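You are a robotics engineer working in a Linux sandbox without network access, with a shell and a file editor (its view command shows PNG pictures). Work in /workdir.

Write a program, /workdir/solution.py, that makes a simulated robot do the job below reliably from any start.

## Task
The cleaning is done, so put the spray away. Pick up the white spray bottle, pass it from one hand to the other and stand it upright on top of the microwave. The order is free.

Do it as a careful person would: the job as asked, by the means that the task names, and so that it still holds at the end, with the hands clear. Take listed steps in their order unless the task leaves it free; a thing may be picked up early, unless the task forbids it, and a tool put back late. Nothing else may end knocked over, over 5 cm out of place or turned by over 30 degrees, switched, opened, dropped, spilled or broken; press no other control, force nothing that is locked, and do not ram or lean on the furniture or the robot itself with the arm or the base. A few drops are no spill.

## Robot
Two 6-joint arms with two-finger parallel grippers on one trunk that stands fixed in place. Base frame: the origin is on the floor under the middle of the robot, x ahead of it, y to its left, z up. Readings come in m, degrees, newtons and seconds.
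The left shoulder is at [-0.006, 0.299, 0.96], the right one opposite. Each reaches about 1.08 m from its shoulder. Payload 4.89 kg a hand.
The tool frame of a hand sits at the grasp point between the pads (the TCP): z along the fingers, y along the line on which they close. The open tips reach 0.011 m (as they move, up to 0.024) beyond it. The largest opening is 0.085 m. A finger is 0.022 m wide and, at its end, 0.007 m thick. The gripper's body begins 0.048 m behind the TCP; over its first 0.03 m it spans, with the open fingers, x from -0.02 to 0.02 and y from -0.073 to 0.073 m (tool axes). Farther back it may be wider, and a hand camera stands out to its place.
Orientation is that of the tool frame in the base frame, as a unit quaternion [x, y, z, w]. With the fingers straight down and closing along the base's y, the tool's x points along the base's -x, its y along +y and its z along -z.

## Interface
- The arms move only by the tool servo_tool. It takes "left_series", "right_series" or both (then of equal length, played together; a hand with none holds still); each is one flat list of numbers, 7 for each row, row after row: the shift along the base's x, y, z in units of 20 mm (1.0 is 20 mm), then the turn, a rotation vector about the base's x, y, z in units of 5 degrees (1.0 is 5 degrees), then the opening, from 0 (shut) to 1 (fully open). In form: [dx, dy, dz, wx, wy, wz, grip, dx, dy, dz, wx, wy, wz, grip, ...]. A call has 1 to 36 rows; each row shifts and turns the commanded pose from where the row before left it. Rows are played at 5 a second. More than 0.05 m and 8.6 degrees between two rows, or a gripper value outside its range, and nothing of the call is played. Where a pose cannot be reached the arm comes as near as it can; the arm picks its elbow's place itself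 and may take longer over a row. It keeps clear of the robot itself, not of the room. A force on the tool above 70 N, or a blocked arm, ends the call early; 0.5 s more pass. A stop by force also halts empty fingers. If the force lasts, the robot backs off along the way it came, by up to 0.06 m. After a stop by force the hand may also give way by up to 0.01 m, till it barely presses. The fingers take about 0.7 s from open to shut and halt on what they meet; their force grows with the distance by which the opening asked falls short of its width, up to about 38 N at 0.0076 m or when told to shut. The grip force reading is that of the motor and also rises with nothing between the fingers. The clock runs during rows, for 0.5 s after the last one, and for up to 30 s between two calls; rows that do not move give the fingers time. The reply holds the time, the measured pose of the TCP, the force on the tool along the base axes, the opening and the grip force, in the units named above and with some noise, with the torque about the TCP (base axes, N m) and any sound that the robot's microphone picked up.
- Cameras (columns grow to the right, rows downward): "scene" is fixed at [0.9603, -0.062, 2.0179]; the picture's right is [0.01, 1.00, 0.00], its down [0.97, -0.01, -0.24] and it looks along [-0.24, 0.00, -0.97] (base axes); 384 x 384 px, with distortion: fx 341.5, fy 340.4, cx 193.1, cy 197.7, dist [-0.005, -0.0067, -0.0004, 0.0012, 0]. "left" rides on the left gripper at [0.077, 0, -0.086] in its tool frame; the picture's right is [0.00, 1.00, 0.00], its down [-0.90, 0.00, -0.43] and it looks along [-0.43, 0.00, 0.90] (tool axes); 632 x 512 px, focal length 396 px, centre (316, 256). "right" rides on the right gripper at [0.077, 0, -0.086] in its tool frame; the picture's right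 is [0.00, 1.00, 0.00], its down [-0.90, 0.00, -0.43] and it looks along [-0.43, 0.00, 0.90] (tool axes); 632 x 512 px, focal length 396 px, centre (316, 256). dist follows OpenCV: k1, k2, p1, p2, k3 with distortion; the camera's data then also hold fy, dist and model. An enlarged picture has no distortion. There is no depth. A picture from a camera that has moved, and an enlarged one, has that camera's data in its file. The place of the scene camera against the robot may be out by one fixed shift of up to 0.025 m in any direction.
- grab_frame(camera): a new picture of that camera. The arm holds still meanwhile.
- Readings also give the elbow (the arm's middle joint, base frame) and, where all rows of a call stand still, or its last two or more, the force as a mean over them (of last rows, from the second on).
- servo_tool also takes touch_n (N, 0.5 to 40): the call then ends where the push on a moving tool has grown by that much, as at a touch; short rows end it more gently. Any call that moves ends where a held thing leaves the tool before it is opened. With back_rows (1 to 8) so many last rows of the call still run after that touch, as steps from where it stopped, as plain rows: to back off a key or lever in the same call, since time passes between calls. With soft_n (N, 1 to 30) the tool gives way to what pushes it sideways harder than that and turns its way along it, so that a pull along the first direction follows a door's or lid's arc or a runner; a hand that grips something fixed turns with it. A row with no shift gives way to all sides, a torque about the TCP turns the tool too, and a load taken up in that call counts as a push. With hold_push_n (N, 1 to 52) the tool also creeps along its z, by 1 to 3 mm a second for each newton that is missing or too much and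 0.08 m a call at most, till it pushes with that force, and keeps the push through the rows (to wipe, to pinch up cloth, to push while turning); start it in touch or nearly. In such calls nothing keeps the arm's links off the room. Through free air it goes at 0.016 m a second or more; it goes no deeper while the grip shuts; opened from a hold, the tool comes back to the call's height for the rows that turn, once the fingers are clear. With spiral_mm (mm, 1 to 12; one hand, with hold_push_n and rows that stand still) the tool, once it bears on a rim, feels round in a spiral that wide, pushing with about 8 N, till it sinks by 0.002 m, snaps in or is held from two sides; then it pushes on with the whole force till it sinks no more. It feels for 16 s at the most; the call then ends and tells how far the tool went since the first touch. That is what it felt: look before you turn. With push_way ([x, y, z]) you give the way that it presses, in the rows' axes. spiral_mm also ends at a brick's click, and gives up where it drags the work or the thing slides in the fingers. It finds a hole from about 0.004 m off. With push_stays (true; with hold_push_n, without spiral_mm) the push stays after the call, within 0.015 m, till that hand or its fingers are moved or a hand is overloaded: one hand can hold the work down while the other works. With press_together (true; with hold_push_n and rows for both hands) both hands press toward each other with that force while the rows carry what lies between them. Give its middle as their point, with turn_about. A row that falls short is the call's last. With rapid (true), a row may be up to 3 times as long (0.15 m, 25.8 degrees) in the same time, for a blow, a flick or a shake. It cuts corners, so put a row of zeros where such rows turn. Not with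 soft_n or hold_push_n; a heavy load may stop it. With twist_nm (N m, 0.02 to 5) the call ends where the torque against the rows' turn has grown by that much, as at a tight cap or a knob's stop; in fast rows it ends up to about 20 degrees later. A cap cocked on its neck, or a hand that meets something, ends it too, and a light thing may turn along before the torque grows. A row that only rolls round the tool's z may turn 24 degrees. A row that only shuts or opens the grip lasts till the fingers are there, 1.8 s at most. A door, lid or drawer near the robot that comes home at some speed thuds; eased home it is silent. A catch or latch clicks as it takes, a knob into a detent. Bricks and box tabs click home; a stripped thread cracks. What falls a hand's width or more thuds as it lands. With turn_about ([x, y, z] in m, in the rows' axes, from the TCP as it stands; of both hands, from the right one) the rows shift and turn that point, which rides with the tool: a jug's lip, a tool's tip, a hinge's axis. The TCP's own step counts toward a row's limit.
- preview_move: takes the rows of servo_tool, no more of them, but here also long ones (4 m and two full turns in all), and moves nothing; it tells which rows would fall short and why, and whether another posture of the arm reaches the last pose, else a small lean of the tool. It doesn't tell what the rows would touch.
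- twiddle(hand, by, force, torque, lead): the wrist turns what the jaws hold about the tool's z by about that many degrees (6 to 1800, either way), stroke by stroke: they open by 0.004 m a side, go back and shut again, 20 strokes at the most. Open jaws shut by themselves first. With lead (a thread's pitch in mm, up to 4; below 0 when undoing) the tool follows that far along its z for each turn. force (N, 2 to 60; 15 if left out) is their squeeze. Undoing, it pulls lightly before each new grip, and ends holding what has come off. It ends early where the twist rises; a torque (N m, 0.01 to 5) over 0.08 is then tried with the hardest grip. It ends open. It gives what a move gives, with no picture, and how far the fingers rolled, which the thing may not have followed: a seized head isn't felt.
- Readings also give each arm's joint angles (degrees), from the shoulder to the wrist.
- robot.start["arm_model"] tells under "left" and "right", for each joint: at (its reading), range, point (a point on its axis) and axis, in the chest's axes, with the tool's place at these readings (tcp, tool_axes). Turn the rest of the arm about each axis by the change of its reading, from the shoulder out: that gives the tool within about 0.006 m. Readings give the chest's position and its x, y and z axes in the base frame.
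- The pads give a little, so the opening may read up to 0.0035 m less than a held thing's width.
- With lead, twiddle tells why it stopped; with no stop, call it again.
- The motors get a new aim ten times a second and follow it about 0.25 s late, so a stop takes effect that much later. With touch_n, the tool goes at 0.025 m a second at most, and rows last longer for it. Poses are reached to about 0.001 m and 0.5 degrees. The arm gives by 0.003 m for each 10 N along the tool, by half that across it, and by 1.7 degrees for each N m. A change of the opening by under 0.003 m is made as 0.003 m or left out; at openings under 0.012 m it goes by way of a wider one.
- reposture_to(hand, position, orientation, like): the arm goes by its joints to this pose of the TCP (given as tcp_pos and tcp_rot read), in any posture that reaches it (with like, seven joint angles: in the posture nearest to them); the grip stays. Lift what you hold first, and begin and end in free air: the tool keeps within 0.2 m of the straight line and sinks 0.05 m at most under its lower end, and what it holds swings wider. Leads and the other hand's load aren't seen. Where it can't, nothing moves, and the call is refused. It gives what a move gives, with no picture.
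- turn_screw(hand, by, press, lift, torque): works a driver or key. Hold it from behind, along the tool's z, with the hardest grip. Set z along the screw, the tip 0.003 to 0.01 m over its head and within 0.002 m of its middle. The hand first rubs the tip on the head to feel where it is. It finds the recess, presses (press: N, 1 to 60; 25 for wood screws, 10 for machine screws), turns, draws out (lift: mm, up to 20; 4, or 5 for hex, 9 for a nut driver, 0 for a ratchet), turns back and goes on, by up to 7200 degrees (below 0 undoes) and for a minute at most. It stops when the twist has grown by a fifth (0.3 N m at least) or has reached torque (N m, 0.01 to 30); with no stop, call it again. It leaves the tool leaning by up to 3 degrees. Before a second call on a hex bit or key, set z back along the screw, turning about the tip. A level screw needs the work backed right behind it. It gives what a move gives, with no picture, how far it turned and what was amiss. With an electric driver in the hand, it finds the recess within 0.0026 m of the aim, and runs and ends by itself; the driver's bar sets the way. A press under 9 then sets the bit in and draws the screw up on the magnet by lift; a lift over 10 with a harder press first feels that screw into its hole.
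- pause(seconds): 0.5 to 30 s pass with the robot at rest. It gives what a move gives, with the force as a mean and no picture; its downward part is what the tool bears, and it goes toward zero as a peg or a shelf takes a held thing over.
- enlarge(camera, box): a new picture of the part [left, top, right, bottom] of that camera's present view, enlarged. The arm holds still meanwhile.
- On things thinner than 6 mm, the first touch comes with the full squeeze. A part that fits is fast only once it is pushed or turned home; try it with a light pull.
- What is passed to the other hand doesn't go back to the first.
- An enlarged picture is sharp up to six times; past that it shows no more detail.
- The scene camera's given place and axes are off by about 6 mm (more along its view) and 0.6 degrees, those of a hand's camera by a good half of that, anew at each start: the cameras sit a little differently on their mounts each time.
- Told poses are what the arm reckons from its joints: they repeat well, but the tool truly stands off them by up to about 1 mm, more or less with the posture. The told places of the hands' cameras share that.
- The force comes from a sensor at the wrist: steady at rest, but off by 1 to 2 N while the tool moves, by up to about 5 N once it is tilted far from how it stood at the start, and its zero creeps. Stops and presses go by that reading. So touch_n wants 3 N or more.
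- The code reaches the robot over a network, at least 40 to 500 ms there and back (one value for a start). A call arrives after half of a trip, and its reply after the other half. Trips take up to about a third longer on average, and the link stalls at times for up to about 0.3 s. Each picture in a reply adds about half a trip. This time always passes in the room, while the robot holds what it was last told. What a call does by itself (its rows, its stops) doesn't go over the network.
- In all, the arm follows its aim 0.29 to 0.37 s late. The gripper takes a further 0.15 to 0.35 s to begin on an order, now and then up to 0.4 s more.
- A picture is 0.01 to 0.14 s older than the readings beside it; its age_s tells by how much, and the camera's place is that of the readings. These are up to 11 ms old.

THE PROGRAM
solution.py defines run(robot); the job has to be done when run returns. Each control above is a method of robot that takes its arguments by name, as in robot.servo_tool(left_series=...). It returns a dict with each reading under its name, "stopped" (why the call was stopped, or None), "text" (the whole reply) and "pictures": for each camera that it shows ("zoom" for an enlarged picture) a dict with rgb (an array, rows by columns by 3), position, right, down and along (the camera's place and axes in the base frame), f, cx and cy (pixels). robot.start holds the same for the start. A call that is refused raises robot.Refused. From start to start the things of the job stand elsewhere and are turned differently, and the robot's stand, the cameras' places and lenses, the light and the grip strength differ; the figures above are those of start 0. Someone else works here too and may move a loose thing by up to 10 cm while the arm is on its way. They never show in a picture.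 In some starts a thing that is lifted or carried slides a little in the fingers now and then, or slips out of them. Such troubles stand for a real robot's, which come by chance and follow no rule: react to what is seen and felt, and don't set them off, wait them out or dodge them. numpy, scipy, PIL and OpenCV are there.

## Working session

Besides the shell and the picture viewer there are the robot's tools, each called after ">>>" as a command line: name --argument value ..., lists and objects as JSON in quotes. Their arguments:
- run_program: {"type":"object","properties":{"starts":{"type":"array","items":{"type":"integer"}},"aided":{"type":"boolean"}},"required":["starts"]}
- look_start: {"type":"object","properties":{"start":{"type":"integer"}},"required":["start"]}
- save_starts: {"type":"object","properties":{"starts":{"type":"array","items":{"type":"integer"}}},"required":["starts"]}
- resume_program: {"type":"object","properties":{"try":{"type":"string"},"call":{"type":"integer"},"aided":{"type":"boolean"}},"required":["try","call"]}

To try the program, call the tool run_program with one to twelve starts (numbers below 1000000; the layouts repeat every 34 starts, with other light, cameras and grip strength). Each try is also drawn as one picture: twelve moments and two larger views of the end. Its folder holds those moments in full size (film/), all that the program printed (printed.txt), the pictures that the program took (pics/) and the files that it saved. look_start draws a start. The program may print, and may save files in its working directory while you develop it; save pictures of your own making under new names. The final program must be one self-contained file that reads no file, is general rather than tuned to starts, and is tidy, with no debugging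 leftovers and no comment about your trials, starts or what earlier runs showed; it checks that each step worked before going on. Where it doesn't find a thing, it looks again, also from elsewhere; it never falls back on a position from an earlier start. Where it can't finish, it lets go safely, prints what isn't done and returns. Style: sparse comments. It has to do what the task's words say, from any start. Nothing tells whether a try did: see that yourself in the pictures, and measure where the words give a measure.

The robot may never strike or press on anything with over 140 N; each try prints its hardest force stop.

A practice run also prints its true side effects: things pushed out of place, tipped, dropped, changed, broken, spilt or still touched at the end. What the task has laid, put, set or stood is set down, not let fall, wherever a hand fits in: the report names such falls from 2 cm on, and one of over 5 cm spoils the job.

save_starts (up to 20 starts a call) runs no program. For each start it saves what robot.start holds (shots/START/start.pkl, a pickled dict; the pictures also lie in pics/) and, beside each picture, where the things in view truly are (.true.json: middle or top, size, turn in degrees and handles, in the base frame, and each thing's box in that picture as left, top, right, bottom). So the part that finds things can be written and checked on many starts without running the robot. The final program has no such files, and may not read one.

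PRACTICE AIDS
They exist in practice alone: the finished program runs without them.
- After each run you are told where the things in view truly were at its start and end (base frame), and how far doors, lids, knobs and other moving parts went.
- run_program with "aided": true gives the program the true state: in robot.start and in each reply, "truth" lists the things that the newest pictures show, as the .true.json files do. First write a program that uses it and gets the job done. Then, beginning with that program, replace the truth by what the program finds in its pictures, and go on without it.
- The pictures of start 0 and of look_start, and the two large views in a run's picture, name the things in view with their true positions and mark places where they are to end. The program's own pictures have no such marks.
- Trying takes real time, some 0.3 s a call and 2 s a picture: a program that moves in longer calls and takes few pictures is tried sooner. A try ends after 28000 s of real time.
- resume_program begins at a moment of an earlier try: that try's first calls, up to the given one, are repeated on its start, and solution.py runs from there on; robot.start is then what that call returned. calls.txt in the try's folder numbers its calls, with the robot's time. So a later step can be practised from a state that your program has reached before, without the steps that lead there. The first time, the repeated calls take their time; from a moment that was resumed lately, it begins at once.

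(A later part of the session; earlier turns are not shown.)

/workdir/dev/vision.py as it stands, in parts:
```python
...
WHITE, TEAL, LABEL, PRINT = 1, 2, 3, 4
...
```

View /workdir/dev/a.png

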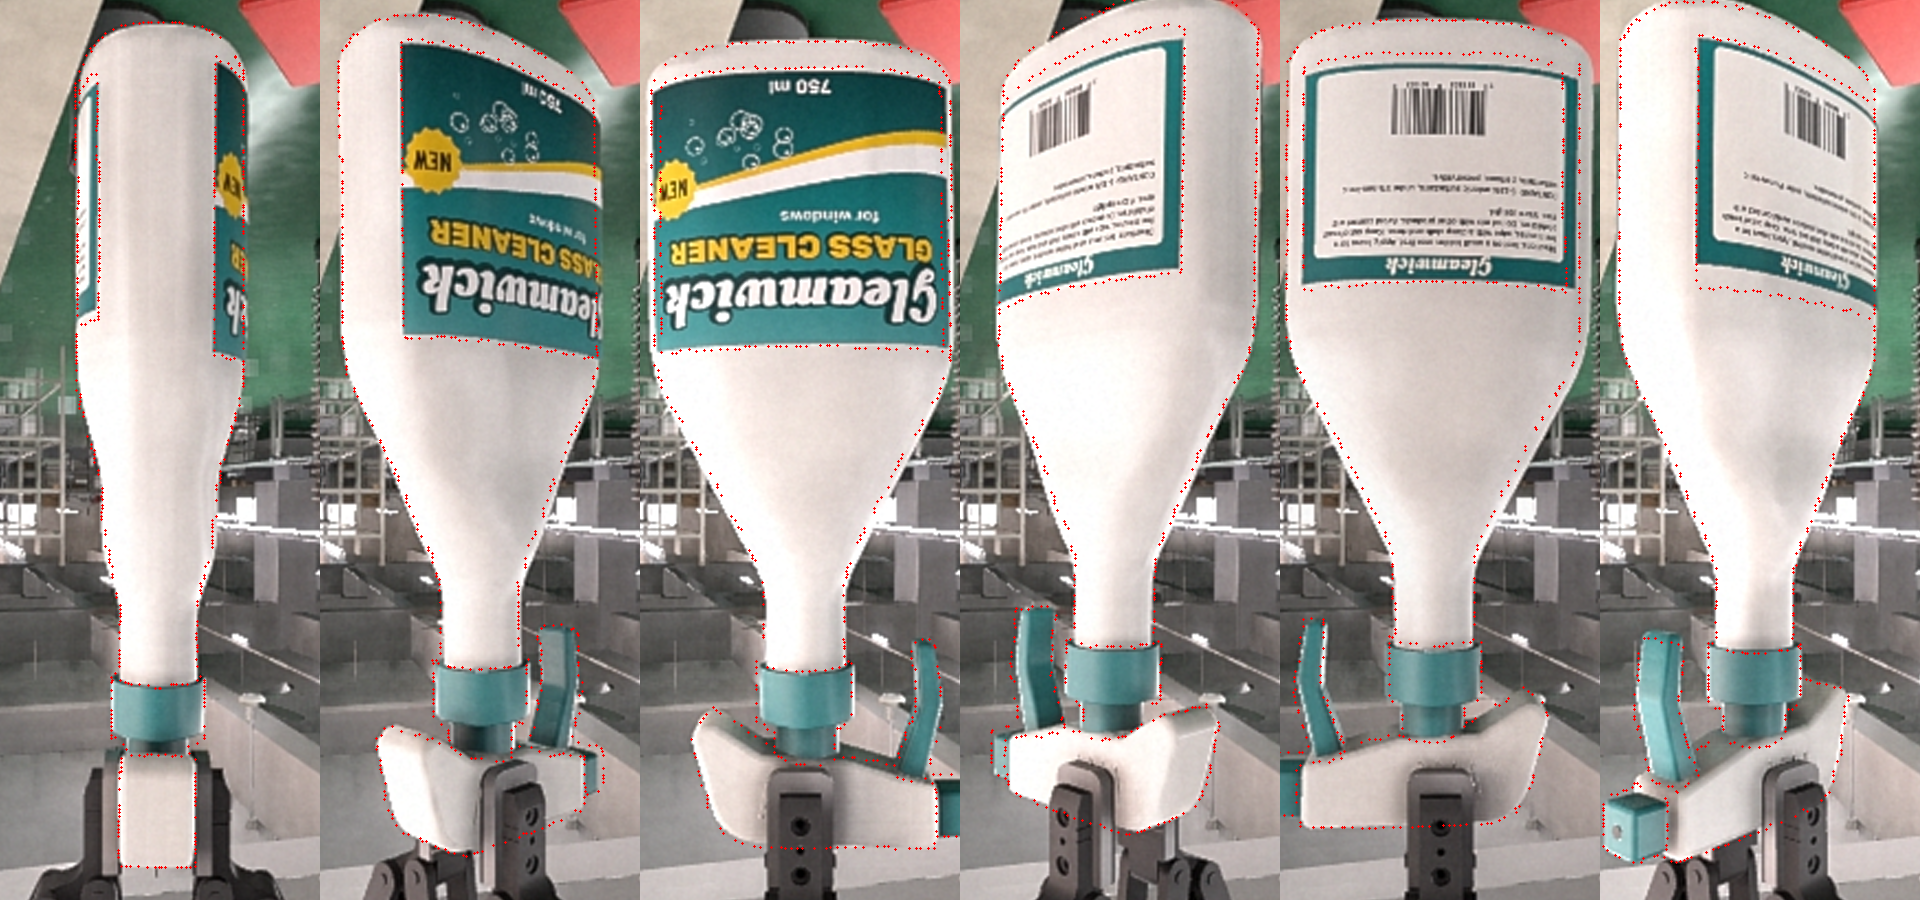

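```bash
cd /workdir; cat dev/vision.py
```

```text
import functools

import cv2
import numpy as np
from scipy.spatial.transform import Rotation as Rot

UP = np.array([0.0, 0.0, 1.0])
TABLE_Z = 0.76
OVEN_Z = 1.03
OVEN_SIZE = (0.44, 0.34)


# ---------------------------------------------------------------- geometry

def unit(v):
    return v / np.linalg.norm(v, axis=-1, keepdims=True)


def wrap(degrees):
    return (degrees + 180) % 360 - 180


def level(heading):
    a = np.radians(heading)
    return np.array([np.cos(a), np.sin(a), 0.0])


def heading_of(v):
    return float(np.degrees(np.arctan2(v[1], v[0])))


def turn(axis, degrees):
    return Rot.from_rotvec(np.asarray(axis, float) * np.radians(degrees)).as_matrix()


def angle_between(a, b):
    return float(np.degrees(np.arccos(np.clip(unit(a) @ unit(b), -1, 1))))


def ramp(x, low, high):
    return np.clip((x - low) / (high - low), 0, 1)


# ---------------------------------------------------------------- the bottle's shape
# Bottle frame: origin under the middle of its foot, x along the nozzle, z up.

WHITE, TEAL, LABEL, PRINT = 1, 2, 3, 4


def loft(rings):
    """Surface points of a stack of rings (z, half length, half width, squareness), in mm."""
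    rings = np.array(rings, float)
    along = np.r_[0, np.cumsum(np.linalg.norm(np.diff(rings[:, :3], axis=0), axis=1))]
    s = np.arange(0, along[-1], 0.7)
    z, a, b, e = (np.interp(s, along, c)[:, None] for c in rings.T)
    t = np.linspace(0, 2 * np.pi, int(rings[:, 1].max() * 10), endpoint=False)
    c, n = np.cos(t), np.sin(t)
    r = (np.abs(c) ** e + np.abs(n) ** e) ** (-1 / e)
    return np.stack([a * r * c, b * r * n, z + 0 * t], -1).reshape(-1, 3)


def prism(outline, half_width):
    """Surface points of an outline (x, z) drawn out along y, in mm."""
    outline = np.array(outline, float)
    rim = np.vstack([np.linspace(p, q, int(np.linalg.norm(q - p) / 0.7) + 2)
                     for p, q in zip(outline, np.roll(outline, -1, 0))])
    mask = np.zeros((420, 200), np.uint8)
    cv2.fillPoly(mask, [np.round((outline + [60, 0]) * 1.5).astype(np.int32)], 1)
    face = np.argwhere(cv2.erode(mask, None))[:, ::-1] / 1.5 - [60, 0]
    layers = [(rim, y) for y in np.linspace(-half_width, half_width, int(half_width * 3))]
    layers += [(face, -half_width), (face, half_width)]
    return np.vstack([np.c_[p[:, 0], np.full(len(p), y), p[:, 1]] for p, y in layers])


def bottle_surface():
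    body = loft([(0, 1, 0.5, 2.5), (0, 45, 23, 2.5), (2, 49, 27, 2.5), (7, 52, 29, 2.5), (100, 52, 29, 2.5),
                 (110, 49.5, 28, 2.5), (120, 44, 25.5, 2.5), (132, 37, 22, 2.5), (142, 31.5, 20.5, 2.4),
                 (160, 22.5, 19, 2.2), (170, 17.5, 16.5, 2), (180, 14.3, 14.2, 2), (209, 14, 14, 2)])
    x, y, z = body.T
    paint = np.full(len(body), WHITE)
    front = (y > 0) & (abs(x) < 47) & (z > 11) & (z < 101)
    paint[front] = LABEL
    paint[front & (z > 28) & (z < 92)] = PRINT
    paint[(y < 0) & (abs(x) < 44) & (z > 14) & (z < 90)] = PRINT
    collar = loft([(208, 14, 14, 2), (208, 16.5, 16.5, 2), (228, 16.5, 16.5, 2), (228, 11, 11, 2), (241, 11, 11, 2)])
    head = prism([(-33, 227), (-38, 231), (-33, 254), (-27, 264), (-19, 267.5), (20, 269), (45, 269),
                  (45, 250), (33, 248), (0, 242), (-15, 239)], 12.5)
    head[:, 1] *= np.interp(head[:, 0], [-38, -15, 10, 45], [0.9, 1, 1, 0.85])
    nozzle = prism([(45, 250), (45, 266), (59, 266), (59, 250)], 8)
    trigger = prism([(32, 248), (41, 249), (48, 225), (45, 201), (39, 202), (41, 225)], 7)
    parts = [(head, WHITE), (collar, TEAL), (nozzle, TEAL), (trigger, TEAL)]
    points = np.vstack([body] + [p for p, _ in parts]) / 1000
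    paint = np.concatenate([paint] + [np.full(len(p), c) for p, c in parts])
    return points.astype(np.float32), paint


def thinned(points, paint, step):
    _, keep = np.unique(np.round(points / step).astype(int) @ [1, 1000, 1000000], return_index=True)
    return points[keep], paint[keep]


FINE = thinned(*bottle_surface(), 0.0006)
COARSE = thinned(*FINE, 0.0014)
MIDDLE = np.array([0.0, 0.0, 0.16])


def spread(items, most):
    if len(items) <= most:
        return items
    return items[(np.arange(most) * 0.618034 % 1 * len(items)).astype(int)]


class Template:
    """What an eye (given in the bottle's frame) sees: points of each paint, and edges with their normals."""

    def __init__(self, eye, fine=True):
        (surface, paints), pixel = (FINE, 0.0011) if fine else (COARSE, 0.0023)
        ahead = unit(MIDDLE - eye)
        right = unit(np.cross(ahead, UP + [1e-3, 0, 0]))
        axes = np.array([right, np.cross(ahead, right), ahead], np.float32)
        seen = (surface - eye.astype(np.float32)) @ axes.T
        depth = np.maximum(seen[:, 2], 0.03)
        scale = depth.min() / pixel
        uv = np.clip(seen[:, :2] / depth[:, None], -1.5, 1.5) * scale
        uv = (uv - uv.min(0)).astype(int) + 6
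        order = np.argsort(-depth)
        index = np.full(uv.max(0)[::-1] + 7, -1)
        index[uv[order, 1], uv[order, 0]] = order
        paint = np.where(index < 0, 0, paints[index]).astype(np.uint8)
        inner = np.ones((3, 3) if fine else (1, 1), np.uint8)
        self.areas = {c: spread(surface[index[cv2.erode(np.uint8(paint == c), inner) > 0]], 400 if fine else n)
                      for c, n in ((WHITE, 40), (TEAL, 24), (LABEL, 12))}
        self.label_share = float(ramp((paint == LABEL).sum() / (paint > 0).sum(), 0.01, 0.06))
        points, normals, taken = [], [], np.zeros(paint.shape, bool)
        for mask in (paint > 0, paint == TEAL, paint >= LABEL):
            soft = cv2.GaussianBlur(mask.astype(np.float32), (0, 0), 1.8)
            slope = np.dstack([cv2.Sobel(soft, -1, 1, 0), cv2.Sobel(soft, -1, 0, 1)])
            rim = mask & (cv2.erode(np.uint8(mask), cv2.getStructuringElement(cv2.MORPH_CROSS, (3, 3))) == 0)
            rim &= (np.linalg.norm(slope, axis=2) > 0.8) & ~taken
            taken |= rim
            at = index[rim]
            out = -unit(slope[rim]) @ axes[:2]
            points.append(surface[at] + out * 0.4 * depth[at, None] / scale)
            normals.append(out)
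        self.edge, self.normal = (spread(np.concatenate(a), 500 if fine else 60) for a in (points, normals))


# ---------------------------------------------------------------- pictures

class View:
    """A picture with its camera, and maps of teal, white and edges."""

    def __init__(self, picture):
        self.eye = np.array(picture["position"], float)
        self.axes = np.array([picture["right"], picture["down"], picture["along"]], float)
        self.focal = np.array([picture["f"], picture.get("fy", picture["f"])], float)
        self.centre = np.array([picture["cx"], picture["cy"]]) - 0.5
        rgb = np.ascontiguousarray(np.asarray(picture["rgb"])[..., :3])
        if picture.get("dist") is not None:
            matrix = np.array([[self.focal[0], 0, self.centre[0]], [0, self.focal[1], self.centre[1]], [0, 0, 1]])
            rgb = cv2.undistort(rgb, matrix, np.array(picture["dist"], float))
        self.size = np.array(rgb.shape[1::-1])
        rgb = cv2.GaussianBlur(rgb.astype(np.float32), (0, 0), 0.8)
        log = np.log(rgb + 6)
        tint = np.diff(log, axis=2)
        grey = (np.abs(tint).max(2) < 0.25) & (rgb.min(2) > 60) & (rgb.max(2) < 245)
        if grey.any():
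            tint -= np.median(tint[grey], 0)
        green, blue = tint[..., 0], tint[..., 1]
        self.bright = rgb.mean(2)
        lit = self.bright / np.percentile(self.bright, 90)
        self.teal = ramp(green, 0.12, 0.4) * ramp(blue, -0.09, -0.01) * ramp(-blue, -0.32, -0.2)
        self.white = ramp(-np.hypot(green, blue - 0.04), -0.26, -0.14) * ramp(lit, 0.25, 0.45)
        self.hidden = ramp(-lit, -0.36, -0.28) * ramp(-np.hypot(green, blue), -0.4, -0.25)
        tone = np.log(rgb + 40)
        dx, dy = (cv2.Sobel(tone, -1, *d, scale=0.125) for d in ((1, 0), (0, 1)))
        strongest = np.argmax(dx ** 2 + dy ** 2, 2)[..., None]
        self.slope = np.dstack([np.take_along_axis(d, strongest, 2) for d in (dx, dy)])
        self.grain = float(np.percentile(np.linalg.norm(self.slope, axis=2), 40))

    def project(self, points):
        seen = (points - self.eye) @ self.axes.T
        return seen[..., :2] / np.maximum(seen[..., 2:], 1e-3) * self.focal + self.centre

    def scale(self, point):
        """Pixels a metre at that point."""
        return self.focal[0] / max((point - self.eye) @ self.axes[2], 0.05)

    def inside(self, uv):
        return ((uv > 1) & (uv < self.size - 2)).all(-1)

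    def sample(self, image, uv):
        uv = np.atleast_3d(uv.T).T.astype(np.float32)
        return cv2.remap(image, np.ascontiguousarray(uv), None, cv2.INTER_LINEAR)

    def edginess(self, slope, normal):
        """0 to 1: how clearly an edge with this normal shows."""
        across = np.abs((slope * normal).sum(-1))
        along = np.abs(slope[..., 0] * normal[..., 1] - slope[..., 1] * normal[..., 0])
        clear = np.maximum(across - 1.2 * along - self.grain, 0)
        return clear / (clear + 0.012)


# ---------------------------------------------------------------- finding the bottle

class Pose:
    def __init__(self, origin, axes, score=0.0):
        self.origin, self.axes, self.score = np.array(origin, float), np.array(axes, float), score

    def place(self, local):
        return np.asarray(local) @ self.axes.T + self.origin

    def local(self, point):
        return (point - self.origin) @ self.axes

    @property
    def tilt(self):
        return angle_between(self.axes[:, 2], UP)

    @property
    def heading(self):
        return heading_of(self.axes[:, 0])


def blend(white, teal, label, edge, template):
    share = 0.15 * template.label_share
    return (0.4 - share) * teal + share * label + 0.6 * edge - 0.6 * (1 - white)


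def edges_in(view, pose, template):
    points = pose.place(template.edge)
    uv = view.project(points)
    return points, uv, unit(view.project(points + template.normal @ pose.axes.T * 1e-3) - uv)


def likeness(view, pose):
    """How well the bottle at that pose explains the picture; about 0.7 when it is there and in full view."""
    template = Template(pose.local(view.eye))
    shares = {}
    for paint, image in ((WHITE, view.white), (TEAL, view.teal), (LABEL, view.teal)):
        if len(template.areas[paint]) == 0:
            shares[paint] = 0.3
            continue
        uv = view.project(pose.place(template.areas[paint]))
        open_ = view.inside(uv) * (1 - view.sample(view.hidden, uv)[0])
        unseen = 0.8 if paint == WHITE else 0.3
        shares[paint] = np.mean(open_ * view.sample(image, uv)[0] + (1 - open_) * unseen)
    _, uv, normal = edges_in(view, pose, template)
    reach = max(1.0, 0.001 * view.scale(pose.place(MIDDLE)))
    near = uv[:, None] + normal[:, None] * np.linspace(-reach, reach, 5)[:, None]
    edge = view.edginess(view.sample(view.slope, near), normal[:, None]).max(1)
    edge = np.where(view.inside(uv), edge, 0.3).mean()
    return float(blend(shares[WHITE], shares[TEAL], shares[LABEL], edge, template))


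def fit(views, pose, loose, pivot=MIDDLE, reach=0.008):
    """Pull the model's outline onto the pictures' edges.

    loose: how far the pivot may shift along x, y, z (m) and the bottle turn about them (degrees).
    """
    loose = np.r_[loose[:3], np.radians(loose[3:])]
    total = np.zeros(6)
    for width in np.geomspace(reach, 0.0008, 5):
        centre = pose.place(pivot)
        terms = []
        for view in views:
            points, uv, normal = edges_in(view, pose, Template(pose.local(view.eye)))
            sigma = max(width * view.scale(pose.place(MIDDLE)), 0.8)
            steps = np.linspace(-3, 3, int(np.clip(8 * sigma, 13, 81))) * sigma
            edge = view.edginess(view.sample(view.slope, uv[:, None] + normal[:, None] * steps[:, None]), normal[:, None])
            moves = [np.broadcast_to(a, points.shape) for a in np.eye(3)] + [np.cross(a, points - centre) for a in np.eye(3)]
            rates = np.stack([((view.project(points + 1e-4 * m) - uv) * normal).sum(1) for m in moves], 1) * 1e4
            terms.append((rates * loose / sigma, edge ** 2 * view.inside(uv)[:, None], steps / sigma))
        step = np.zeros(6)
        for _ in range(12):
            matrix, pull = np.eye(6), -total
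            for rates, edge, steps in terms:
                weight = edge * np.exp(-0.5 * (steps - (rates @ step)[:, None]) ** 2)
                aim = weight @ steps / (weight.sum(1) + 1e-9)
                trust = weight.max(1) / (weight.max(1) + 0.15) * 100 / len(rates)
                matrix = matrix + (rates.T * trust) @ rates
                pull = pull + (rates.T * trust) @ aim
            step = np.linalg.solve(matrix, pull)
        total += step
        shift, spin = (step * loose)[:3], Rot.from_rotvec((step * loose)[3:]).as_matrix()
        pose = Pose(centre + shift + spin @ (pose.origin - centre), spin @ pose.axes)
    pose.score = float(np.mean([likeness(view, pose) for view in views]))
    return pose


@functools.lru_cache(maxsize=None)
def rough_template(bearing, rise, distance):
    way = level(bearing) * np.cos(np.radians(rise)) + UP * np.sin(np.radians(rise))
    return Template(MIDDLE + way * distance, fine=False)


def candidates(view, middles, attitudes, most=6):
    """The most likely poses among all pairs of a place for the bottle's middle and an attitude."""
    middles = middles[view.inside(view.project(middles))]
    if not len(middles):
        return []
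    blur = max(0.003 * view.scale(middles.mean(0)), 0.8)
    disc = cv2.getStructuringElement(cv2.MORPH_ELLIPSE, (2 * round(blur) + 1,) * 2)

    def widened(image, unseen):
        image = cv2.GaussianBlur(cv2.dilate(np.float32(image + view.hidden * unseen), disc), (0, 0), blur)
        return np.pad(np.minimum(image, 1), 1, constant_values=unseen)

    maps = np.array([widened(view.edginess(view.slope, level(22.5 * k)[:2]), 0.2) for k in range(8)]
                    + [widened(view.white, 0.8), widened(view.teal, 0.3)])
    scores = np.zeros((len(attitudes), len(middles)))
    for row, axes in zip(scores, attitudes):
        eyes = (view.eye - middles) @ axes
        distance = np.linalg.norm(eyes, axis=1)
        keys = np.c_[np.round(np.degrees(np.arctan2(eyes[:, 1], eyes[:, 0])) / 15) % 24 * 15,
                     np.round(np.degrees(np.arcsin(eyes[:, 2] / distance)) / 12) * 12,
                     np.where(distance < 0.4, 0.3, 0.7)]
        keys, group = np.unique(keys, axis=0, return_inverse=True)
        for k, key in enumerate(keys):
            template, among = rough_template(*key), group.ravel() == k
            _, _, normal = edges_in(view, Pose(middles[among].mean(0) - axes @ MIDDLE, axes), template)
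            facing = np.round(np.arctan2(normal[:, 1], normal[:, 0]) / np.radians(22.5)).astype(int) % 8

            def mean(layer, points):
                if not len(points):
                    return 0.3
                uv = view.project(middles[among, None] + (points - MIDDLE) @ axes.T)
                uv = np.clip(uv + 1.5, 0, view.size + 1).astype(int)
                return maps[layer, uv[..., 1], uv[..., 0]].mean(1)

            row[among] = blend(mean(8, template.areas[WHITE]), mean(9, template.areas[TEAL]),
                               mean(9, template.areas[LABEL]), mean(facing, template.edge), template)
    found = []
    for _ in range(most):
        a, m = np.unravel_index(np.argmax(scores), scores.shape)
        found.append(Pose(middles[m] - attitudes[a] @ MIDDLE, attitudes[a], scores[a, m]))
        alike = np.array([np.trace(axes.T @ attitudes[a]) > 2.85 for axes in attitudes])
        scores[np.ix_(alike, np.linalg.norm(middles - middles[m], axis=1) < 0.025)] = -9
    return found


def grid(centre, radius, height, step=0.008):
    line = np.arange(-radius, radius + 1e-6, step)
    x, y = (a.ravel() for a in np.meshgrid(line, line))
    return np.c_[x + centre[0], y + centre[1], np.full(len(x), height)][np.hypot(x, y) <= radius + 1e-6]


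ON_A_TOP = (0.02, 0.02, 0.001, 0.05, 0.05, 20)
IN_HAND = (0.004, 0.004, 0.01, 1.5, 1.5, 1)


def find_standing(view, centre, radius, floor=TABLE_Z):
    attitudes = [turn(UP, a) for a in range(0, 360, 12)]
    poses = candidates(view, grid(centre, radius, floor + MIDDLE[2]), attitudes)
    return max((fit([view], pose, ON_A_TOP, reach=0.005) for pose in poses), key=lambda p: p.score, default=None)


# ---------------------------------------------------------------- finding the microwave

def find_oven(view):
    """Middle of the microwave's top, and how clearly it shows: a pale, plain rectangle with four edges."""
    cell, corner, count = 0.005, np.array([0.1, -0.9]), (320, 280)
    x, y = np.meshgrid(*(corner[i] + cell * np.arange(count[1 - i]) for i in range(2)))
    uv = view.project(np.dstack([x, y, np.full(x.shape, OVEN_Z)]))
    seen = cv2.erode(np.float32(view.inside(uv)), np.ones((5, 5)))
    tone = np.log(view.sample(view.bright, uv) + 40)
    slope = np.dstack([cv2.Sobel(tone, -1, *d, scale=0.125) for d in ((1, 0), (0, 1))])
    plain = view.sample(view.white, uv) * ramp(-np.linalg.norm(slope, axis=2), -0.03, -0.008)
    plain = np.float32(seen * plain + (1 - seen) * 0.7)
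    best = (-1.0, None)
    for heading in range(0, 180, 2):
        ways = level(heading)[:2], level(heading + 90)[:2]
        halves = [way * size / 2 / cell for way, size in zip(ways, OVEN_SIZE)]
        score = 0
        for way, out, along in ((ways[0], halves[0], halves[1]), (ways[1], halves[1], halves[0])):
            edge = cv2.dilate(np.float32(view.edginess(slope, way) * seen + 0.3 * (1 - seen)), None)
            for side in (out, -out):
                line = np.zeros((121, 121), np.float32)
                cv2.line(line, *(np.round(60 + side + s * along).astype(int) for s in (-1, 1)), 1)
                score = score + cv2.filter2D(edge, -1, line / line.sum(), borderType=cv2.BORDER_CONSTANT) / 4
        area = np.zeros((121, 121), np.float32)
        corners = [60 + 0.9 * (a * halves[0] + b * halves[1]) for a, b in ((1, 1), (1, -1), (-1, -1), (-1, 1))]
        cv2.fillConvexPoly(area, np.round(corners).astype(np.int32), 1)
        score = score * cv2.filter2D(plain, -1, area / area.sum(), borderType=cv2.BORDER_CONSTANT) ** 2
        row, column = np.unravel_index(np.argmax(score), score.shape)
        if score[row, column] > best[0]:
            best = (float(score[row, column]), Pose([x[row, column], y[row, column], OVEN_Z], turn(UP, heading)))
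    best[1].score = best[0]
    return best[1]
```

```bash
cd /workdir; cat dev/motion.py; cat dev/job.py; cat dev/debug.py; cat dev/build.sh
```

```text
# ---------------------------------------------------------------- the arms

class GiveUp(Exception):
    pass


class Dropped(Exception):
    pass


def tool(heading, pitch):
    """Tool axes with the fingers along the heading, pitched down, closing level, the camera underneath."""
    return turn(UP, heading) @ turn([0, 1, 0], 90 + pitch)


def between(start, end, winding=0):
    """The way from one tool pose to another, as a function of 0..1, with its length and its turn."""
    (p, a), (q, b) = start, end
    _, _, z, w = Rot.from_matrix(b @ a.T).as_quat()
    yaw = wrap(np.degrees(2 * np.arctan2(z, w)))
    rest = Rot.from_matrix(turn(UP, -yaw) @ b @ a.T).as_rotvec()
    yaw += 360 * winding

    def at(u):
        return p + u * (q - p), turn(UP, u * yaw) @ Rot.from_rotvec(u * rest).as_matrix() @ a

    return at, np.linalg.norm(q - p), np.hypot(yaw, np.degrees(np.linalg.norm(rest)))


class Arm:
    JOINTS = [0, 1, 3, 4, 5, 6]

    def __init__(self, name, readings):
        self.name, self.readings, self.grip = name, readings, 1.0
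        model = readings["arm_model"][name]
        chest, chest_axes = np.array(readings["chest position"]), np.array(readings["chest axes"])
        self.zero, limits, points, axes = (np.array(model[k])[self.JOINTS] for k in ("at", "range", "point", "axis"))
        self.low, self.high = limits[:, 0] + 6, limits[:, 1] - 6
        self.points, self.hinges = points @ chest_axes + chest, unit(axes @ chest_axes)
        self.tip = np.array(model["tcp"]) @ chest_axes + chest
        self.tip_axes = Rot.from_matrix((np.array(model["tool_axes"]) @ chest_axes).T).as_matrix()

    @property
    def position(self):
        return np.array(self.readings[self.name + "_tcp_pos"])

    @property
    def axes(self):
        return Rot.from_quat(self.readings[self.name + "_tcp_rot"]).as_matrix()

    @property
    def joints(self):
        return np.array(self.readings[self.name + "_joint angles"])[self.JOINTS]

    @property
    def opening(self):
        return self.readings[self.name + "_opening"]

    def solve(self, position, axes, joints):
        """Joint angles near the given ones that reach the pose, or None."""
        for _ in range(30):
            spin, shift, points, hinges = np.eye(3), np.zeros(3), [], []
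            steps = Rot.from_rotvec(self.hinges * np.radians(joints - self.zero)[:, None]).as_matrix()
            for point, hinge, step in zip(self.points, self.hinges, steps):
                points.append(spin @ point + shift)
                hinges.append(spin @ hinge)
                shift, spin = shift + spin @ (point - step @ point), spin @ step
            tip = spin @ self.tip + shift
            error = np.r_[position - tip, 0.3 * Rot.from_matrix(axes @ (spin @ self.tip_axes).T).as_rotvec()]
            if np.linalg.norm(error) < 3e-4:
                return joints
            rates = np.hstack([np.cross(hinges, tip - np.array(points)), 0.3 * np.array(hinges)])
            change = np.degrees(np.linalg.solve(rates @ rates.T + 1e-5 * np.eye(6), rates @ error))
            joints = np.clip(joints + change * min(1, 20 / np.abs(change).max()), self.low, self.high)
        return None

    def posture(self, position, axes):
        """Joint angles for the pose with the fingers rolled either way round, or None."""
        for roll in (0, 120, -120):
            joints = self.solve(position, axes, np.r_[self.zero[:5], roll])
            if joints is not None:
                return joints
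        return None

    def within_reach(self, position, axes):
        """The position, drawn toward the shoulder as far as the arm needs."""
        inward = unit((self.points[0] - position) * [1, 1, 0])
        if self.posture(position, axes) is not None:
            return position
        near, far = 0.4, 0.0
        for _ in range(8):
            pull = (near + far) / 2
            near, far = (near, pull) if self.posture(position + pull * inward, axes) is None else (pull, far)
        return position + (near + 0.002) * inward

    def route(self, goals):
        """Legs through the goals; a turn goes the long way round where the wrist can't take the short one."""
        start, joints, legs = (self.position, self.axes), self.joints, []
        for goal in goals:
            for leg in sorted((between(start, goal, winding) for winding in (0, 1, -1)), key=lambda leg: leg[2]):
                reached = joints
                for u in np.linspace(0, 1, int(max(leg[1] / 0.05, leg[2] / 15)) + 2)[1:]:
                    reached = None if reached is None else self.solve(*leg[0](u), reached)
                if reached is not None:
                    break
            else:
                raise GiveUp(f"the {self.name} arm can't reach {np.round(goal[0], 2)}")
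            start, joints = goal, reached
            legs.append(leg)
        return legs

    def rows(self, goals, speed):
        legs = self.route(goals)
        ends = np.cumsum([0] + [max(length / (0.2 * speed), angle / 8, 1e-6) for _, length, angle in legs])
        pace = np.convolve(np.ones(int(np.ceil(ends[-1]))), [0.3, 0.4, 0.3])
        marks = np.interp(np.cumsum(pace) / pace.sum() * ends[-1], ends, np.arange(len(ends)))
        poses = [(self.position, self.axes)]
        for mark in marks:
            k = min(int(mark), len(legs) - 1)
            poses.append(legs[k][0](mark - k))
        return [np.r_[(q - p) / 0.02, np.degrees(Rot.from_matrix(b @ a.T).as_rotvec()) / 5, self.grip]
                for (p, a), (q, b) in zip(poses, poses[1:])]

    def still(self):
        return np.r_[np.zeros(6), self.grip]


class Body:
    def __init__(self, robot):
        self.robot, self.readings = robot, dict(robot.start)
        self.left, self.right = Arm("left", self.readings), Arm("right", self.readings)
        self.holder = None

    def play(self, series, **options):
        """Plays the arms' rows together; returns why they stopped early, or None."""
        count = max(len(rows) for rows in series.values())
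        series = {arm: rows + [arm.still()] * (count - len(rows)) for arm, rows in series.items()}
        for first in range(0, count, 36):
            reply = self.robot.servo_tool(**options, **{arm.name + "_series": np.ravel(rows[first:first + 36]).tolist()
                                                        for arm, rows in series.items()})
            self.readings.update(reply)
            if self.holder and (self.holder.opening < 0.012 or "left the tool" in (reply["stopped"] or "")):
                self.holder = None
                raise Dropped()
            if reply["stopped"]:
                return reply["stopped"]
        return None

    def move(self, goals, speed=0.2):
        """Moves each arm through its list of poses, and makes sure that it arrives."""
        for _ in range(3):
            stopped = self.play({arm: arm.rows(poses, speed) for arm, poses in goals.items()})
            if stopped:
                raise GiveUp(f"a move was stopped: {stopped}")
            goals = {arm: poses[-1:] for arm, poses in goals.items()
                     if np.linalg.norm(arm.position - poses[-1][0]) > 0.005
                     or Rot.from_matrix(arm.axes.T @ poses[-1][1]).magnitude() > np.radians(2.5)}
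            if not goals:
                return
        raise GiveUp("an arm doesn't get to where it is sent")

    def feel(self, arm, poses, speed=0.025, touch=5):
        """Moves slowly; true if the tool touched something on the way."""
        return self.play({arm: arm.rows(poses, speed)}, touch_n=touch) is not None

    def fingers(self, arm, opening, rows=2):
        arm.grip = float(np.clip(opening / 0.085, 0, 1))
        self.play({arm: [arm.still()] * rows})

    def look(self, camera):
        return View(self.robot.grab_frame(camera=camera)["pictures"][camera])


# ---------------------------------------------------------------- the job

HEAD_GRIP = np.array([0.0, 0.0, 0.251])
NECK_GRIP = np.array([-0.002, 0.0, 0.194])
CAMERA = np.array([0.077, 0.0, -0.086])
PASS_FOOT, PASS_HEADING = np.array([0.52, 0.10, 1.05]), 45
SET_HEADING = 20
RIGHT_WAIT = (np.array([0.50, -0.27, 1.30]), tool(25, 15))
LEFT_WAIT = (np.array([0.40, 0.28, 1.30]), tool(0, 80))
SURVEY = [(np.array([0.42, 0.10, 1.30]), tool(10, 75)), (np.array([0.60, 0.33, 1.28]), tool(-40, 80)),
          (np.array([0.62, 0.12, 1.25]), tool(20, 75)), (np.array([0.42, 0.10, 1.25]), tool(-40, 100))]
WORK_AREA = (np.array([0.7, 0.15]), 0.45)
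SURE, LIKELY = 0.58, 0.42


def best(poses):
    return max((p for p in poses if p is not None), key=lambda p: p.score, default=None)


def good(pose, least):
    return pose is not None and pose.score >= least


class Job(Body):
    def __init__(self, robot):
        super().__init__(robot)
        self.oven = None
        self.pick_place = None
        self.to_do = "pick up the bottle, pass it to the other hand and stand it on the microwave"

    def do(self):
        scene = View(self.robot.start["pictures"]["scene"])
        self.oven = self.locate_oven(scene)
        bottle = find_standing(scene, *WORK_AREA)
        for _ in range(12):
            try:
                if not good(bottle, LIKELY):
                    bottle = self.locate_bottle()
                bottle, in_hand = self.pick(bottle)
                if in_hand is not None:
                    self.present(in_hand)
                    in_hand = self.hand_over(in_hand)
                    break
            except Dropped:
                print("The bottle slipped out; looking for it again.")
                self.rise(self.left)
                bottle = self.pick_place
        else:
            raise GiveUp("the bottle won't stay in the hand")
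        self.to_do = "stand the bottle on the microwave"
        self.set_down(in_hand)

    def locate_oven(self, scene):
        oven = find_oven(scene)
        if not good(oven, 0.55):
            self.move({self.left: [LEFT_WAIT], self.right: [(np.array([0.42, -0.30, 1.38]), tool(10, 65))]})
            oven = best(find_oven(self.look(camera)) for camera in ("scene", "right"))
        if not good(oven, 0.45):
            raise GiveUp("the microwave isn't to be seen")
        return oven

    def locate_bottle(self):
        self.left.grip = 1.0
        self.move({self.left: [LEFT_WAIT], self.right: [RIGHT_WAIT]})
        bottle = find_standing(self.look("scene"), *WORK_AREA)
        for pose in SURVEY:
            if good(bottle, SURE):
                break
            self.move({self.left: [pose]})
            bottle = best([bottle, find_standing(self.look("left"), *WORK_AREA)])
        if not good(bottle, LIKELY):
            raise GiveUp("the bottle isn't to be seen")
        return bottle

    def sight(self, camera, guess, floor=TABLE_Z):
        """The standing bottle at or near the guess, from a new picture."""
        view = self.look(camera)
        bottle = fit([view], guess, ON_A_TOP)
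        if not good(bottle, 0.75):
            bottle = best([bottle, find_standing(view, guess.origin, 0.15, floor)])
        return bottle

    def rise(self, arm, by=0.05):
        arm.grip = max(arm.grip, 0.65)
        self.move({arm: [(arm.within_reach(arm.position + by * UP, arm.axes), arm.axes)]}, speed=0.1)

    def head_grasp(self, bottle):
        """Tool axes for taking the head from above: as upright as reach allows, with little turning after."""
        arm, point, options = self.left, bottle.place(HEAD_GRIP), []
        to_pass = turn(UP, PASS_HEADING - bottle.heading)
        for lean in (0, 15, -15, 30, -30):
            for flip in (0, 180):
                axes = turn(level(bottle.heading + 90), lean) @ tool(bottle.heading + flip, 90)
                here = arm.posture(point, axes)
                there = arm.posture(PASS_FOOT + HEAD_GRIP + 0.06 * UP, to_pass @ axes)
                if here is None or there is None or (point + axes @ CAMERA)[2] < OVEN_Z + 0.04:
                    continue
                short = [np.linalg.norm(arm.within_reach(p, axes) - p) for p in (point + 0.035 * UP, point + 0.11 * UP)]
                if short[0] < 0.008:
                    strain = abs(here[5] - there[5]) + 0.3 * abs(here[5] - arm.joints[5]) + 5 * max(abs(here[5]) - 150, 0)
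                    options.append((strain + 8 * abs(lean) + 10000 * short[1], axes))
            if options and min(cost for cost, _ in options) < 250:
                break
        if not options:
            raise GiveUp("the bottle stands out of reach")
        return min(options, key=lambda option: option[0])[1]

    def pick(self, bottle):
        """Takes the bottle by its head. Returns where it was last seen, and its pose in the tool's frame if held."""
        arm = self.left
        axes = self.head_grasp(bottle)

        def above(height):
            return arm.within_reach(bottle.place(HEAD_GRIP) + height * UP, axes), axes

        for height, grip, allowed in ((0.15, 1.0, 0.045), (0.065, 0.68, 0.012)):
            arm.grip = grip
            self.move({arm: [above(height)], self.right: [RIGHT_WAIT]})
            seen = self.sight("left", bottle)
            if not good(seen, SURE):
                self.rise(arm)
                return None, None
            turned = wrap(seen.heading - bottle.heading)
            moved = np.linalg.norm(seen.origin - bottle.origin) > allowed or abs(turned) > 15
            bottle, axes = seen, turn(UP, turned) @ axes
            if moved or arm.posture(bottle.place(HEAD_GRIP), axes) is None:
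                return bottle, None
        self.pick_place = bottle
        self.move({arm: [above(0.05)]}, speed=0.08)
        touched = self.feel(arm, [above(0.035), above(0)])
        seen = fit([self.look("left")], bottle, ON_A_TOP, reach=0.004)
        if touched or not good(seen, 0.35) or np.linalg.norm((seen.origin - bottle.origin)[:2]) > 0.008:
            self.rise(arm, 0.07)
            return bottle, None
        self.fingers(arm, 0)
        if not 0.02 < arm.opening < 0.035:
            self.fingers(arm, 0.058)
            self.rise(arm, 0.07)
            return bottle, None
        self.holder = arm
        in_hand = Pose(-arm.axes.T @ bottle.axes @ HEAD_GRIP, arm.axes.T @ bottle.axes)
        self.move({arm: [above(0.04), above(0.09), above(0.14)]}, speed=0.09)
        return bottle, in_hand

    def held(self, in_hand):
        """Where the held bottle should be."""
        return Pose(self.holder.position + self.holder.axes @ in_hand.origin, self.holder.axes @ in_hand.axes)

    def present(self, in_hand):
        axes = turn(UP, PASS_HEADING) @ in_hand.axes.T
        self.move({self.left: [(PASS_FOOT - axes @ in_hand.origin, axes)]}, speed=0.18)

    def hand_over(self, in_hand):
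        """The right hand takes the neck from behind, level, just under the collar."""
        left, right = self.left, self.right
        ahead = level(PASS_HEADING)
        axes = tool(PASS_HEADING, 0)
        for standoff, pitch in ((0.15, 15), (0.12, 5), (0.18, 22)):
            bottle = self.held(in_hand)
            right.grip = 1.0
            self.move({right: [(bottle.place(NECK_GRIP) - standoff * ahead, tool(PASS_HEADING, pitch))]})
            view = self.look("right")
            bottle = best(fit([view], Pose(bottle.origin - sunk * UP, bottle.axes), IN_HAND, HEAD_GRIP, 0.005)
                          for sunk in (0, 0.012, 0.024))
            if not good(bottle, LIKELY):
                continue
            neck = bottle.place(NECK_GRIP)
            neck -= left.axes[:, 1] * ((neck - left.position) @ left.axes[:, 1])
            self.move({right: [(neck - 0.06 * ahead, axes), (neck, axes)]}, speed=0.12)
            self.fingers(right, 0)
            if 0.026 < right.opening < 0.038:
                break
            self.fingers(right, 0.085)
            self.move({right: [(neck - 0.1 * ahead, axes)]}, speed=0.12)
        else:
            raise GiveUp("the second hand gets no hold of the bottle")
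        self.holder = right
        in_hand = Pose(right.axes.T @ (bottle.origin + neck - bottle.place(NECK_GRIP) - right.position),
                       right.axes.T @ bottle.axes)
        self.fingers(left, 0.07)
        self.move({left: [(left.within_reach(left.position + 0.06 * UP, left.axes), left.axes)]}, speed=0.15)
        return in_hand

    def watch_pose(self, target):
        """A pose of the left hand from which its camera sees the target from the side."""
        position = np.array([0.58, 0.25, 1.36])
        return position, tool(heading_of(target - position), 41)

    def set_down(self, in_hand):
        left, right = self.left, self.right
        spot = self.oven.origin
        hover = OVEN_Z + 0.035 + NECK_GRIP[2]
        left.grip = 1.0
        self.move({right: [(np.r_[right.position[:2], hover], right.axes), (np.r_[spot[:2], hover], tool(SET_HEADING, 0))],
                   left: [(left.position + [-0.03, 0.08, 0], left.axes), self.watch_pose(spot)]}, speed=0.15)
        for clearance in (0.02, 0.012, 0.012):
            bottle = self.measure_held(in_hand)
            in_hand = Pose(right.axes.T @ (bottle.origin - right.position), right.axes.T @ bottle.axes)
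            lean = np.cross(bottle.axes[:, 2], UP)
            axes = Rot.from_rotvec(lean).as_matrix() @ right.axes
            self.move({right: [(np.r_[right.position[:2], OVEN_Z + clearance - (axes @ in_hand.origin)[2]], axes)]}, speed=0.06)
            if bottle.tilt < 1.5:
                break
        if not self.feel(right, [(right.position - 0.04 * UP, right.axes)], speed=0.015):
            raise GiveUp("the bottle finds no top to stand on")
        if abs(self.held(in_hand).origin[2] - OVEN_Z) > 0.02:
            raise GiveUp("the bottle touched down at the wrong height")
        self.release(right)
        standing = Pose(np.r_[bottle.origin[:2], OVEN_Z], turn(UP, bottle.heading))
        for camera in ("left", "scene", "right"):
            seen = self.sight(camera, standing, OVEN_Z)
            if good(seen, 0.5):
                print("Done: the bottle stands on the microwave.")
                return
        raise GiveUp("the bottle isn't seen standing on the microwave")

    def measure_held(self, in_hand):
        guess, view = self.held(in_hand), self.look("left")
        across = self.holder.axes[:, 1]
        guesses = []
        for swing in (0, 5, -5):
            axes = turn(across, swing) @ guess.axes
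            guesses.append(Pose(guess.place(NECK_GRIP) - axes @ NECK_GRIP, axes))
        bottle = best(fit([view], g, (0.005, 0.005, 0.008, 3, 3, 5), NECK_GRIP) for g in guesses)
        return bottle if good(bottle, LIKELY) else guess

    def release(self, arm):
        """Loosens the fingers so that the bottle settles between them, then opens them and draws back."""
        self.holder = None
        self.fingers(arm, arm.opening + 0.008, rows=4)
        self.fingers(arm, 0.085)
        self.move({arm: [(arm.within_reach(arm.position - 0.16 * arm.axes[:, 2], arm.axes), arm.axes)]}, speed=0.12)


def run(robot):
    job = Job(robot)
    try:
        job.do()
    except (GiveUp, Dropped, robot.Refused) as reason:
        print(f"Not done: {job.to_do} ({reason}).")


# ---- development only
import pickle, traceback
_run, _fit, _LOG = run, fit, []
def _say(*a): print(*a, file=open('trace.txt', 'a'))
def fit(views, pose, loose, *a, **k):
    p = _fit(views, pose, loose, *a, **k)
    _say('    fit %.2f' % p.score, p.origin.round(4), 'h%.1f t%.1f' % (p.heading, p.tilt))
    return p
class _Spy:
    def __init__(s, r): s.r = r; s.start = r.start; s.Refused = r.Refused
    def __getattr__(s, name):
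        def call(**k):
            r = getattr(s.r, name)(**k)
            tag = '/'.join(f.name for f in traceback.extract_stack()[:-1] if f.name not in ('play', 'run', 'do', '<module>', '<genexpr>'))[-40:]
            _LOG.append((tag, r))
            if 'clock' in r:
                _say(tag, r['clock'], (r['stopped'] or '')[:70], *[(r[h + '_tcp_pos'], r[h + '_contact_force'], r[h + '_opening']) for h in ('left', 'right')])
            else: _say(tag, k)
            b = {t['name']: t for t in r.get('truth', [])}.get('spray bottle')
            if b: _say('    truth', b['centre'], b['yaw'], b['tilt'])
            return r
        return call
def run(robot):
    _LOG.clear(); _LOG.append(('start', robot.start))
    try: _run(_Spy(robot))
    finally: pickle.dump(_LOG, open('log.pkl', 'wb'))
cd /workdir; cat dev/vision.py dev/motion.py dev/job.py > dev/sol.py; cp dev/sol.py solution.py
if [ "$1" != clean ]; then cat dev/debug.py $2 >> solution.py; fi
python3 -c "import solution"
```

```bash
cd /workdir; python3 - <<'E'
import re
p='dev/vision.py'; s=open(p).read()
s=s.replace("front = (y > 0) & (abs(x) < 47) & (z > 11) & (z < 101)","front = (y > 0) & (abs(x) < 47.5) & (z > 12.5) & (z < 101)")
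s=s.replace("paint[(y < 0) & (abs(x) < 44) & (z > 14) & (z < 90)] = PRINT","paint[(y < 0) & (abs(x) < 42.5) & (z > 16.5) & (z < 87.5)] = PRINT")
open(p,'w').write(s)
E
cat dev/t3.py; cat dev/t4.py; cat dev/data.py; sh dev/build.sh
```

```text
from data import *
from vision import *
import time
for i in range(int(sys.argv[1]),int(sys.argv[2])):
    s,T=shot(i);o,R=tpose(T['spray bottle']);out=[]
    for c in('left','scene'):
        t0=time.time();v=View(s['pictures'][c]);p=find_standing(v,[.7,.15],.4)
        out.append('%s %.2f (true %.2f) %s %4.0f %.1fs'%(c,p.score,fit([v],Pose(o,R),ON_A_TOP,reach=.005).score,np.round((p.origin-o)*1000).astype(int),wrap(p.heading-heading_of(R[:,0])),time.time()-t0))
    print(i,*out,sep=' | ',flush=True)
from data import *
from vision import *
for d in sorted(glob.glob('runs/00[46]*')):
    out=[]
    for tag,c,p,b,last in runpics(d):
        o,R=tpose(b);v=View(p)
        if tag in('above','near','at') and c=='left':
            q=find_standing(v,o[:2]+[.003,.002],.12)
        elif tag=='hand' and c=='right':
            q=fit([v],Pose(o+[.004,0,.006],R),(.005,.005,.01,2,2,1),pivot=np.array([0,0,.25]))
        elif tag=='back' and c=='right':
            q=find_standing(v,o[:2]+[.003,.002],.06,OVEN_Z)
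        else: continue
        if len(out)<3 or tag in('hand','back'): out.append('%s %.2f %s %.0f'%(tag,q.score,np.round(R.T@(q.place([0,0,.2])-o-.2*UP)*1000).astype(int),wrap(q.heading-heading_of(R[:,0])))+(' t%.1f/%d'%(q.tilt,b['tilt']) if tag=='hand' else ''))
    print(d[9:],*out,sep=' | ',flush=True)
import pickle,glob,json,numpy as np,sys
sys.path.insert(0,'/workdir/dev')
from scipy.spatial.transform import Rotation as Rot
np.set_printoptions(precision=4,suppress=True,linewidth=180)
def tpose(b,off=.0035):
    a=np.radians(b['yaw']+180);R=Rot.from_rotvec([0,0,a]).as_matrix()
    return np.array(b['centre'])-R@[off,0,.135],R
def shot(i):
    s=pickle.load(open(f'/workdir/shots/{i}/start.pkl','rb'));T={}
    for c in ['scene','left','right']:
        for t in json.load(open(f'/workdir/shots/{i}/pics/000_{c}.true.json'))['things']: T.setdefault(t['name'],t)
    return s,T
def runpics(d):
    last=None;tag0=None
    for tag,r in pickle.load(open(d+'/log.pkl','rb')):
        if 'clock' in r: last=r;tag0=tag
        b={x['name']:x for x in r.get('truth',[])}.get('spray bottle')
        for c,p in r.get('pictures',{}).items():
            if b: yield tag0,c,p,b,last
```

```bash
cd /workdir/dev; (time python3 t3.py 0 20 > /tmp/a.txt 2>&1) & (python3 t3.py 20 40 > /tmp/b.txt 2>&1); wait; cut -c1-150 /tmp/a.txt | head -70
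```

```text
0 | left 0.83 (true 0.81) [-6 -1 -2]   -0 5.9s | scene 0.75 (true 0.45) [-15  12   0]   -1 4.2s
1 | left 0.41 (true 0.41) [-8 -6  0]    7 4.4s | scene 0.81 (true 0.81) [-12   1   0]   -1 4.1s
2 | left 0.80 (true 0.78) [13  3  1]   -0 4.4s | scene 0.72 (true 0.72) [-4  8  0]   -0 4.1s
3 | left 0.43 (true 0.43) [-6  1  0]   -2 4.8s | scene 0.70 (true 0.70) [-13  13   0]    1 4.2s
4 | left 0.87 (true 0.87) [6 2 0]    2 4.3s | scene 0.66 (true 0.24) [-11  17   0]   -4 3.8s
5 | left 0.91 (true 0.91) [-2  0  1]    1 4.5s | scene 0.69 (true 0.70) [-22  18   0]   -1 5.2s
6 | left 0.79 (true 0.79) [11  0  0]    1 4.4s | scene 0.75 (true 0.74) [-13  -4   0]    0 4.1s
7 | left 0.90 (true 0.89) [-6 -4  0]   -1 5.4s | scene 0.73 (true 0.21) [ 8 33  0]   -2 4.2s
8 | left 0.79 (true 0.79) [5 1 0]    0 4.4s | scene 0.77 (true 0.77) [ -7 -12   0]   -1 3.8s
9 | left 0.77 (true 0.76) [-3 -2 -1]   -0 5.3s | scene 0.77 (true 0.74) [ 2 13  0]   -1 4.2s
10 | left 0.56 (true 0.55) [ 0 -2  0]    1 4.7s | scene 0.77 (true 0.40) [16 21  0]   -1 3.9s
11 | left 0.85 (true 0.85) [-4  0 -1]   -0 4.5s | scene 0.75 (true 0.23) [-19   8   0]   -1 3.6s
12 | left 0.90 (true 0.90) [-6  1  0]   -1 4.6s | scene 0.67 (true 0.67) [15 -6  0]    2 4.2s
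13 | left 0.43 (true 0.36) [-12  19   0] -177 5.3s | scene 0.70 (true 0.69) [ 1 21  0]    0 4.0s
14 | left 0.91 (true 0.91) [-4  0  1]   -1 4.2s | scene 0.68 (true 0.67) [ 9 -2  0]   -0 3.6s
15 | left 0.78 (true 0.78) [-6  3 -1]   -0 5.3s | scene 0.72 (true 0.72) [14 12  0]    1 3.9s
16 | left 0.69 (true 0.68) [-4 -3 -1]    1 5.0s | scene 0.70 (true 0.69) [ 6 -3  0]    1 3.8s
17 | left 0.86 (true 0.86) [ 6 -1  1]   -0 5.1s | scene 0.71 (true 0.37) [ -9 -21   0]    2 3.6s
18 | left 0.83 (true 0.82) [ 5  2 -1]   -1 3.8s | scene 0.78 (true 0.79) [ 20 -12   0]    2 3.2s
19 | left 0.87 (true 0.86) [-6 -5 -1]    1 4.1s | scene 0.78 (true 0.78) [  6 -20   0]    0 3.2s
real	2m53.939s
user	2m51.035s
sys	0m0.140s
```

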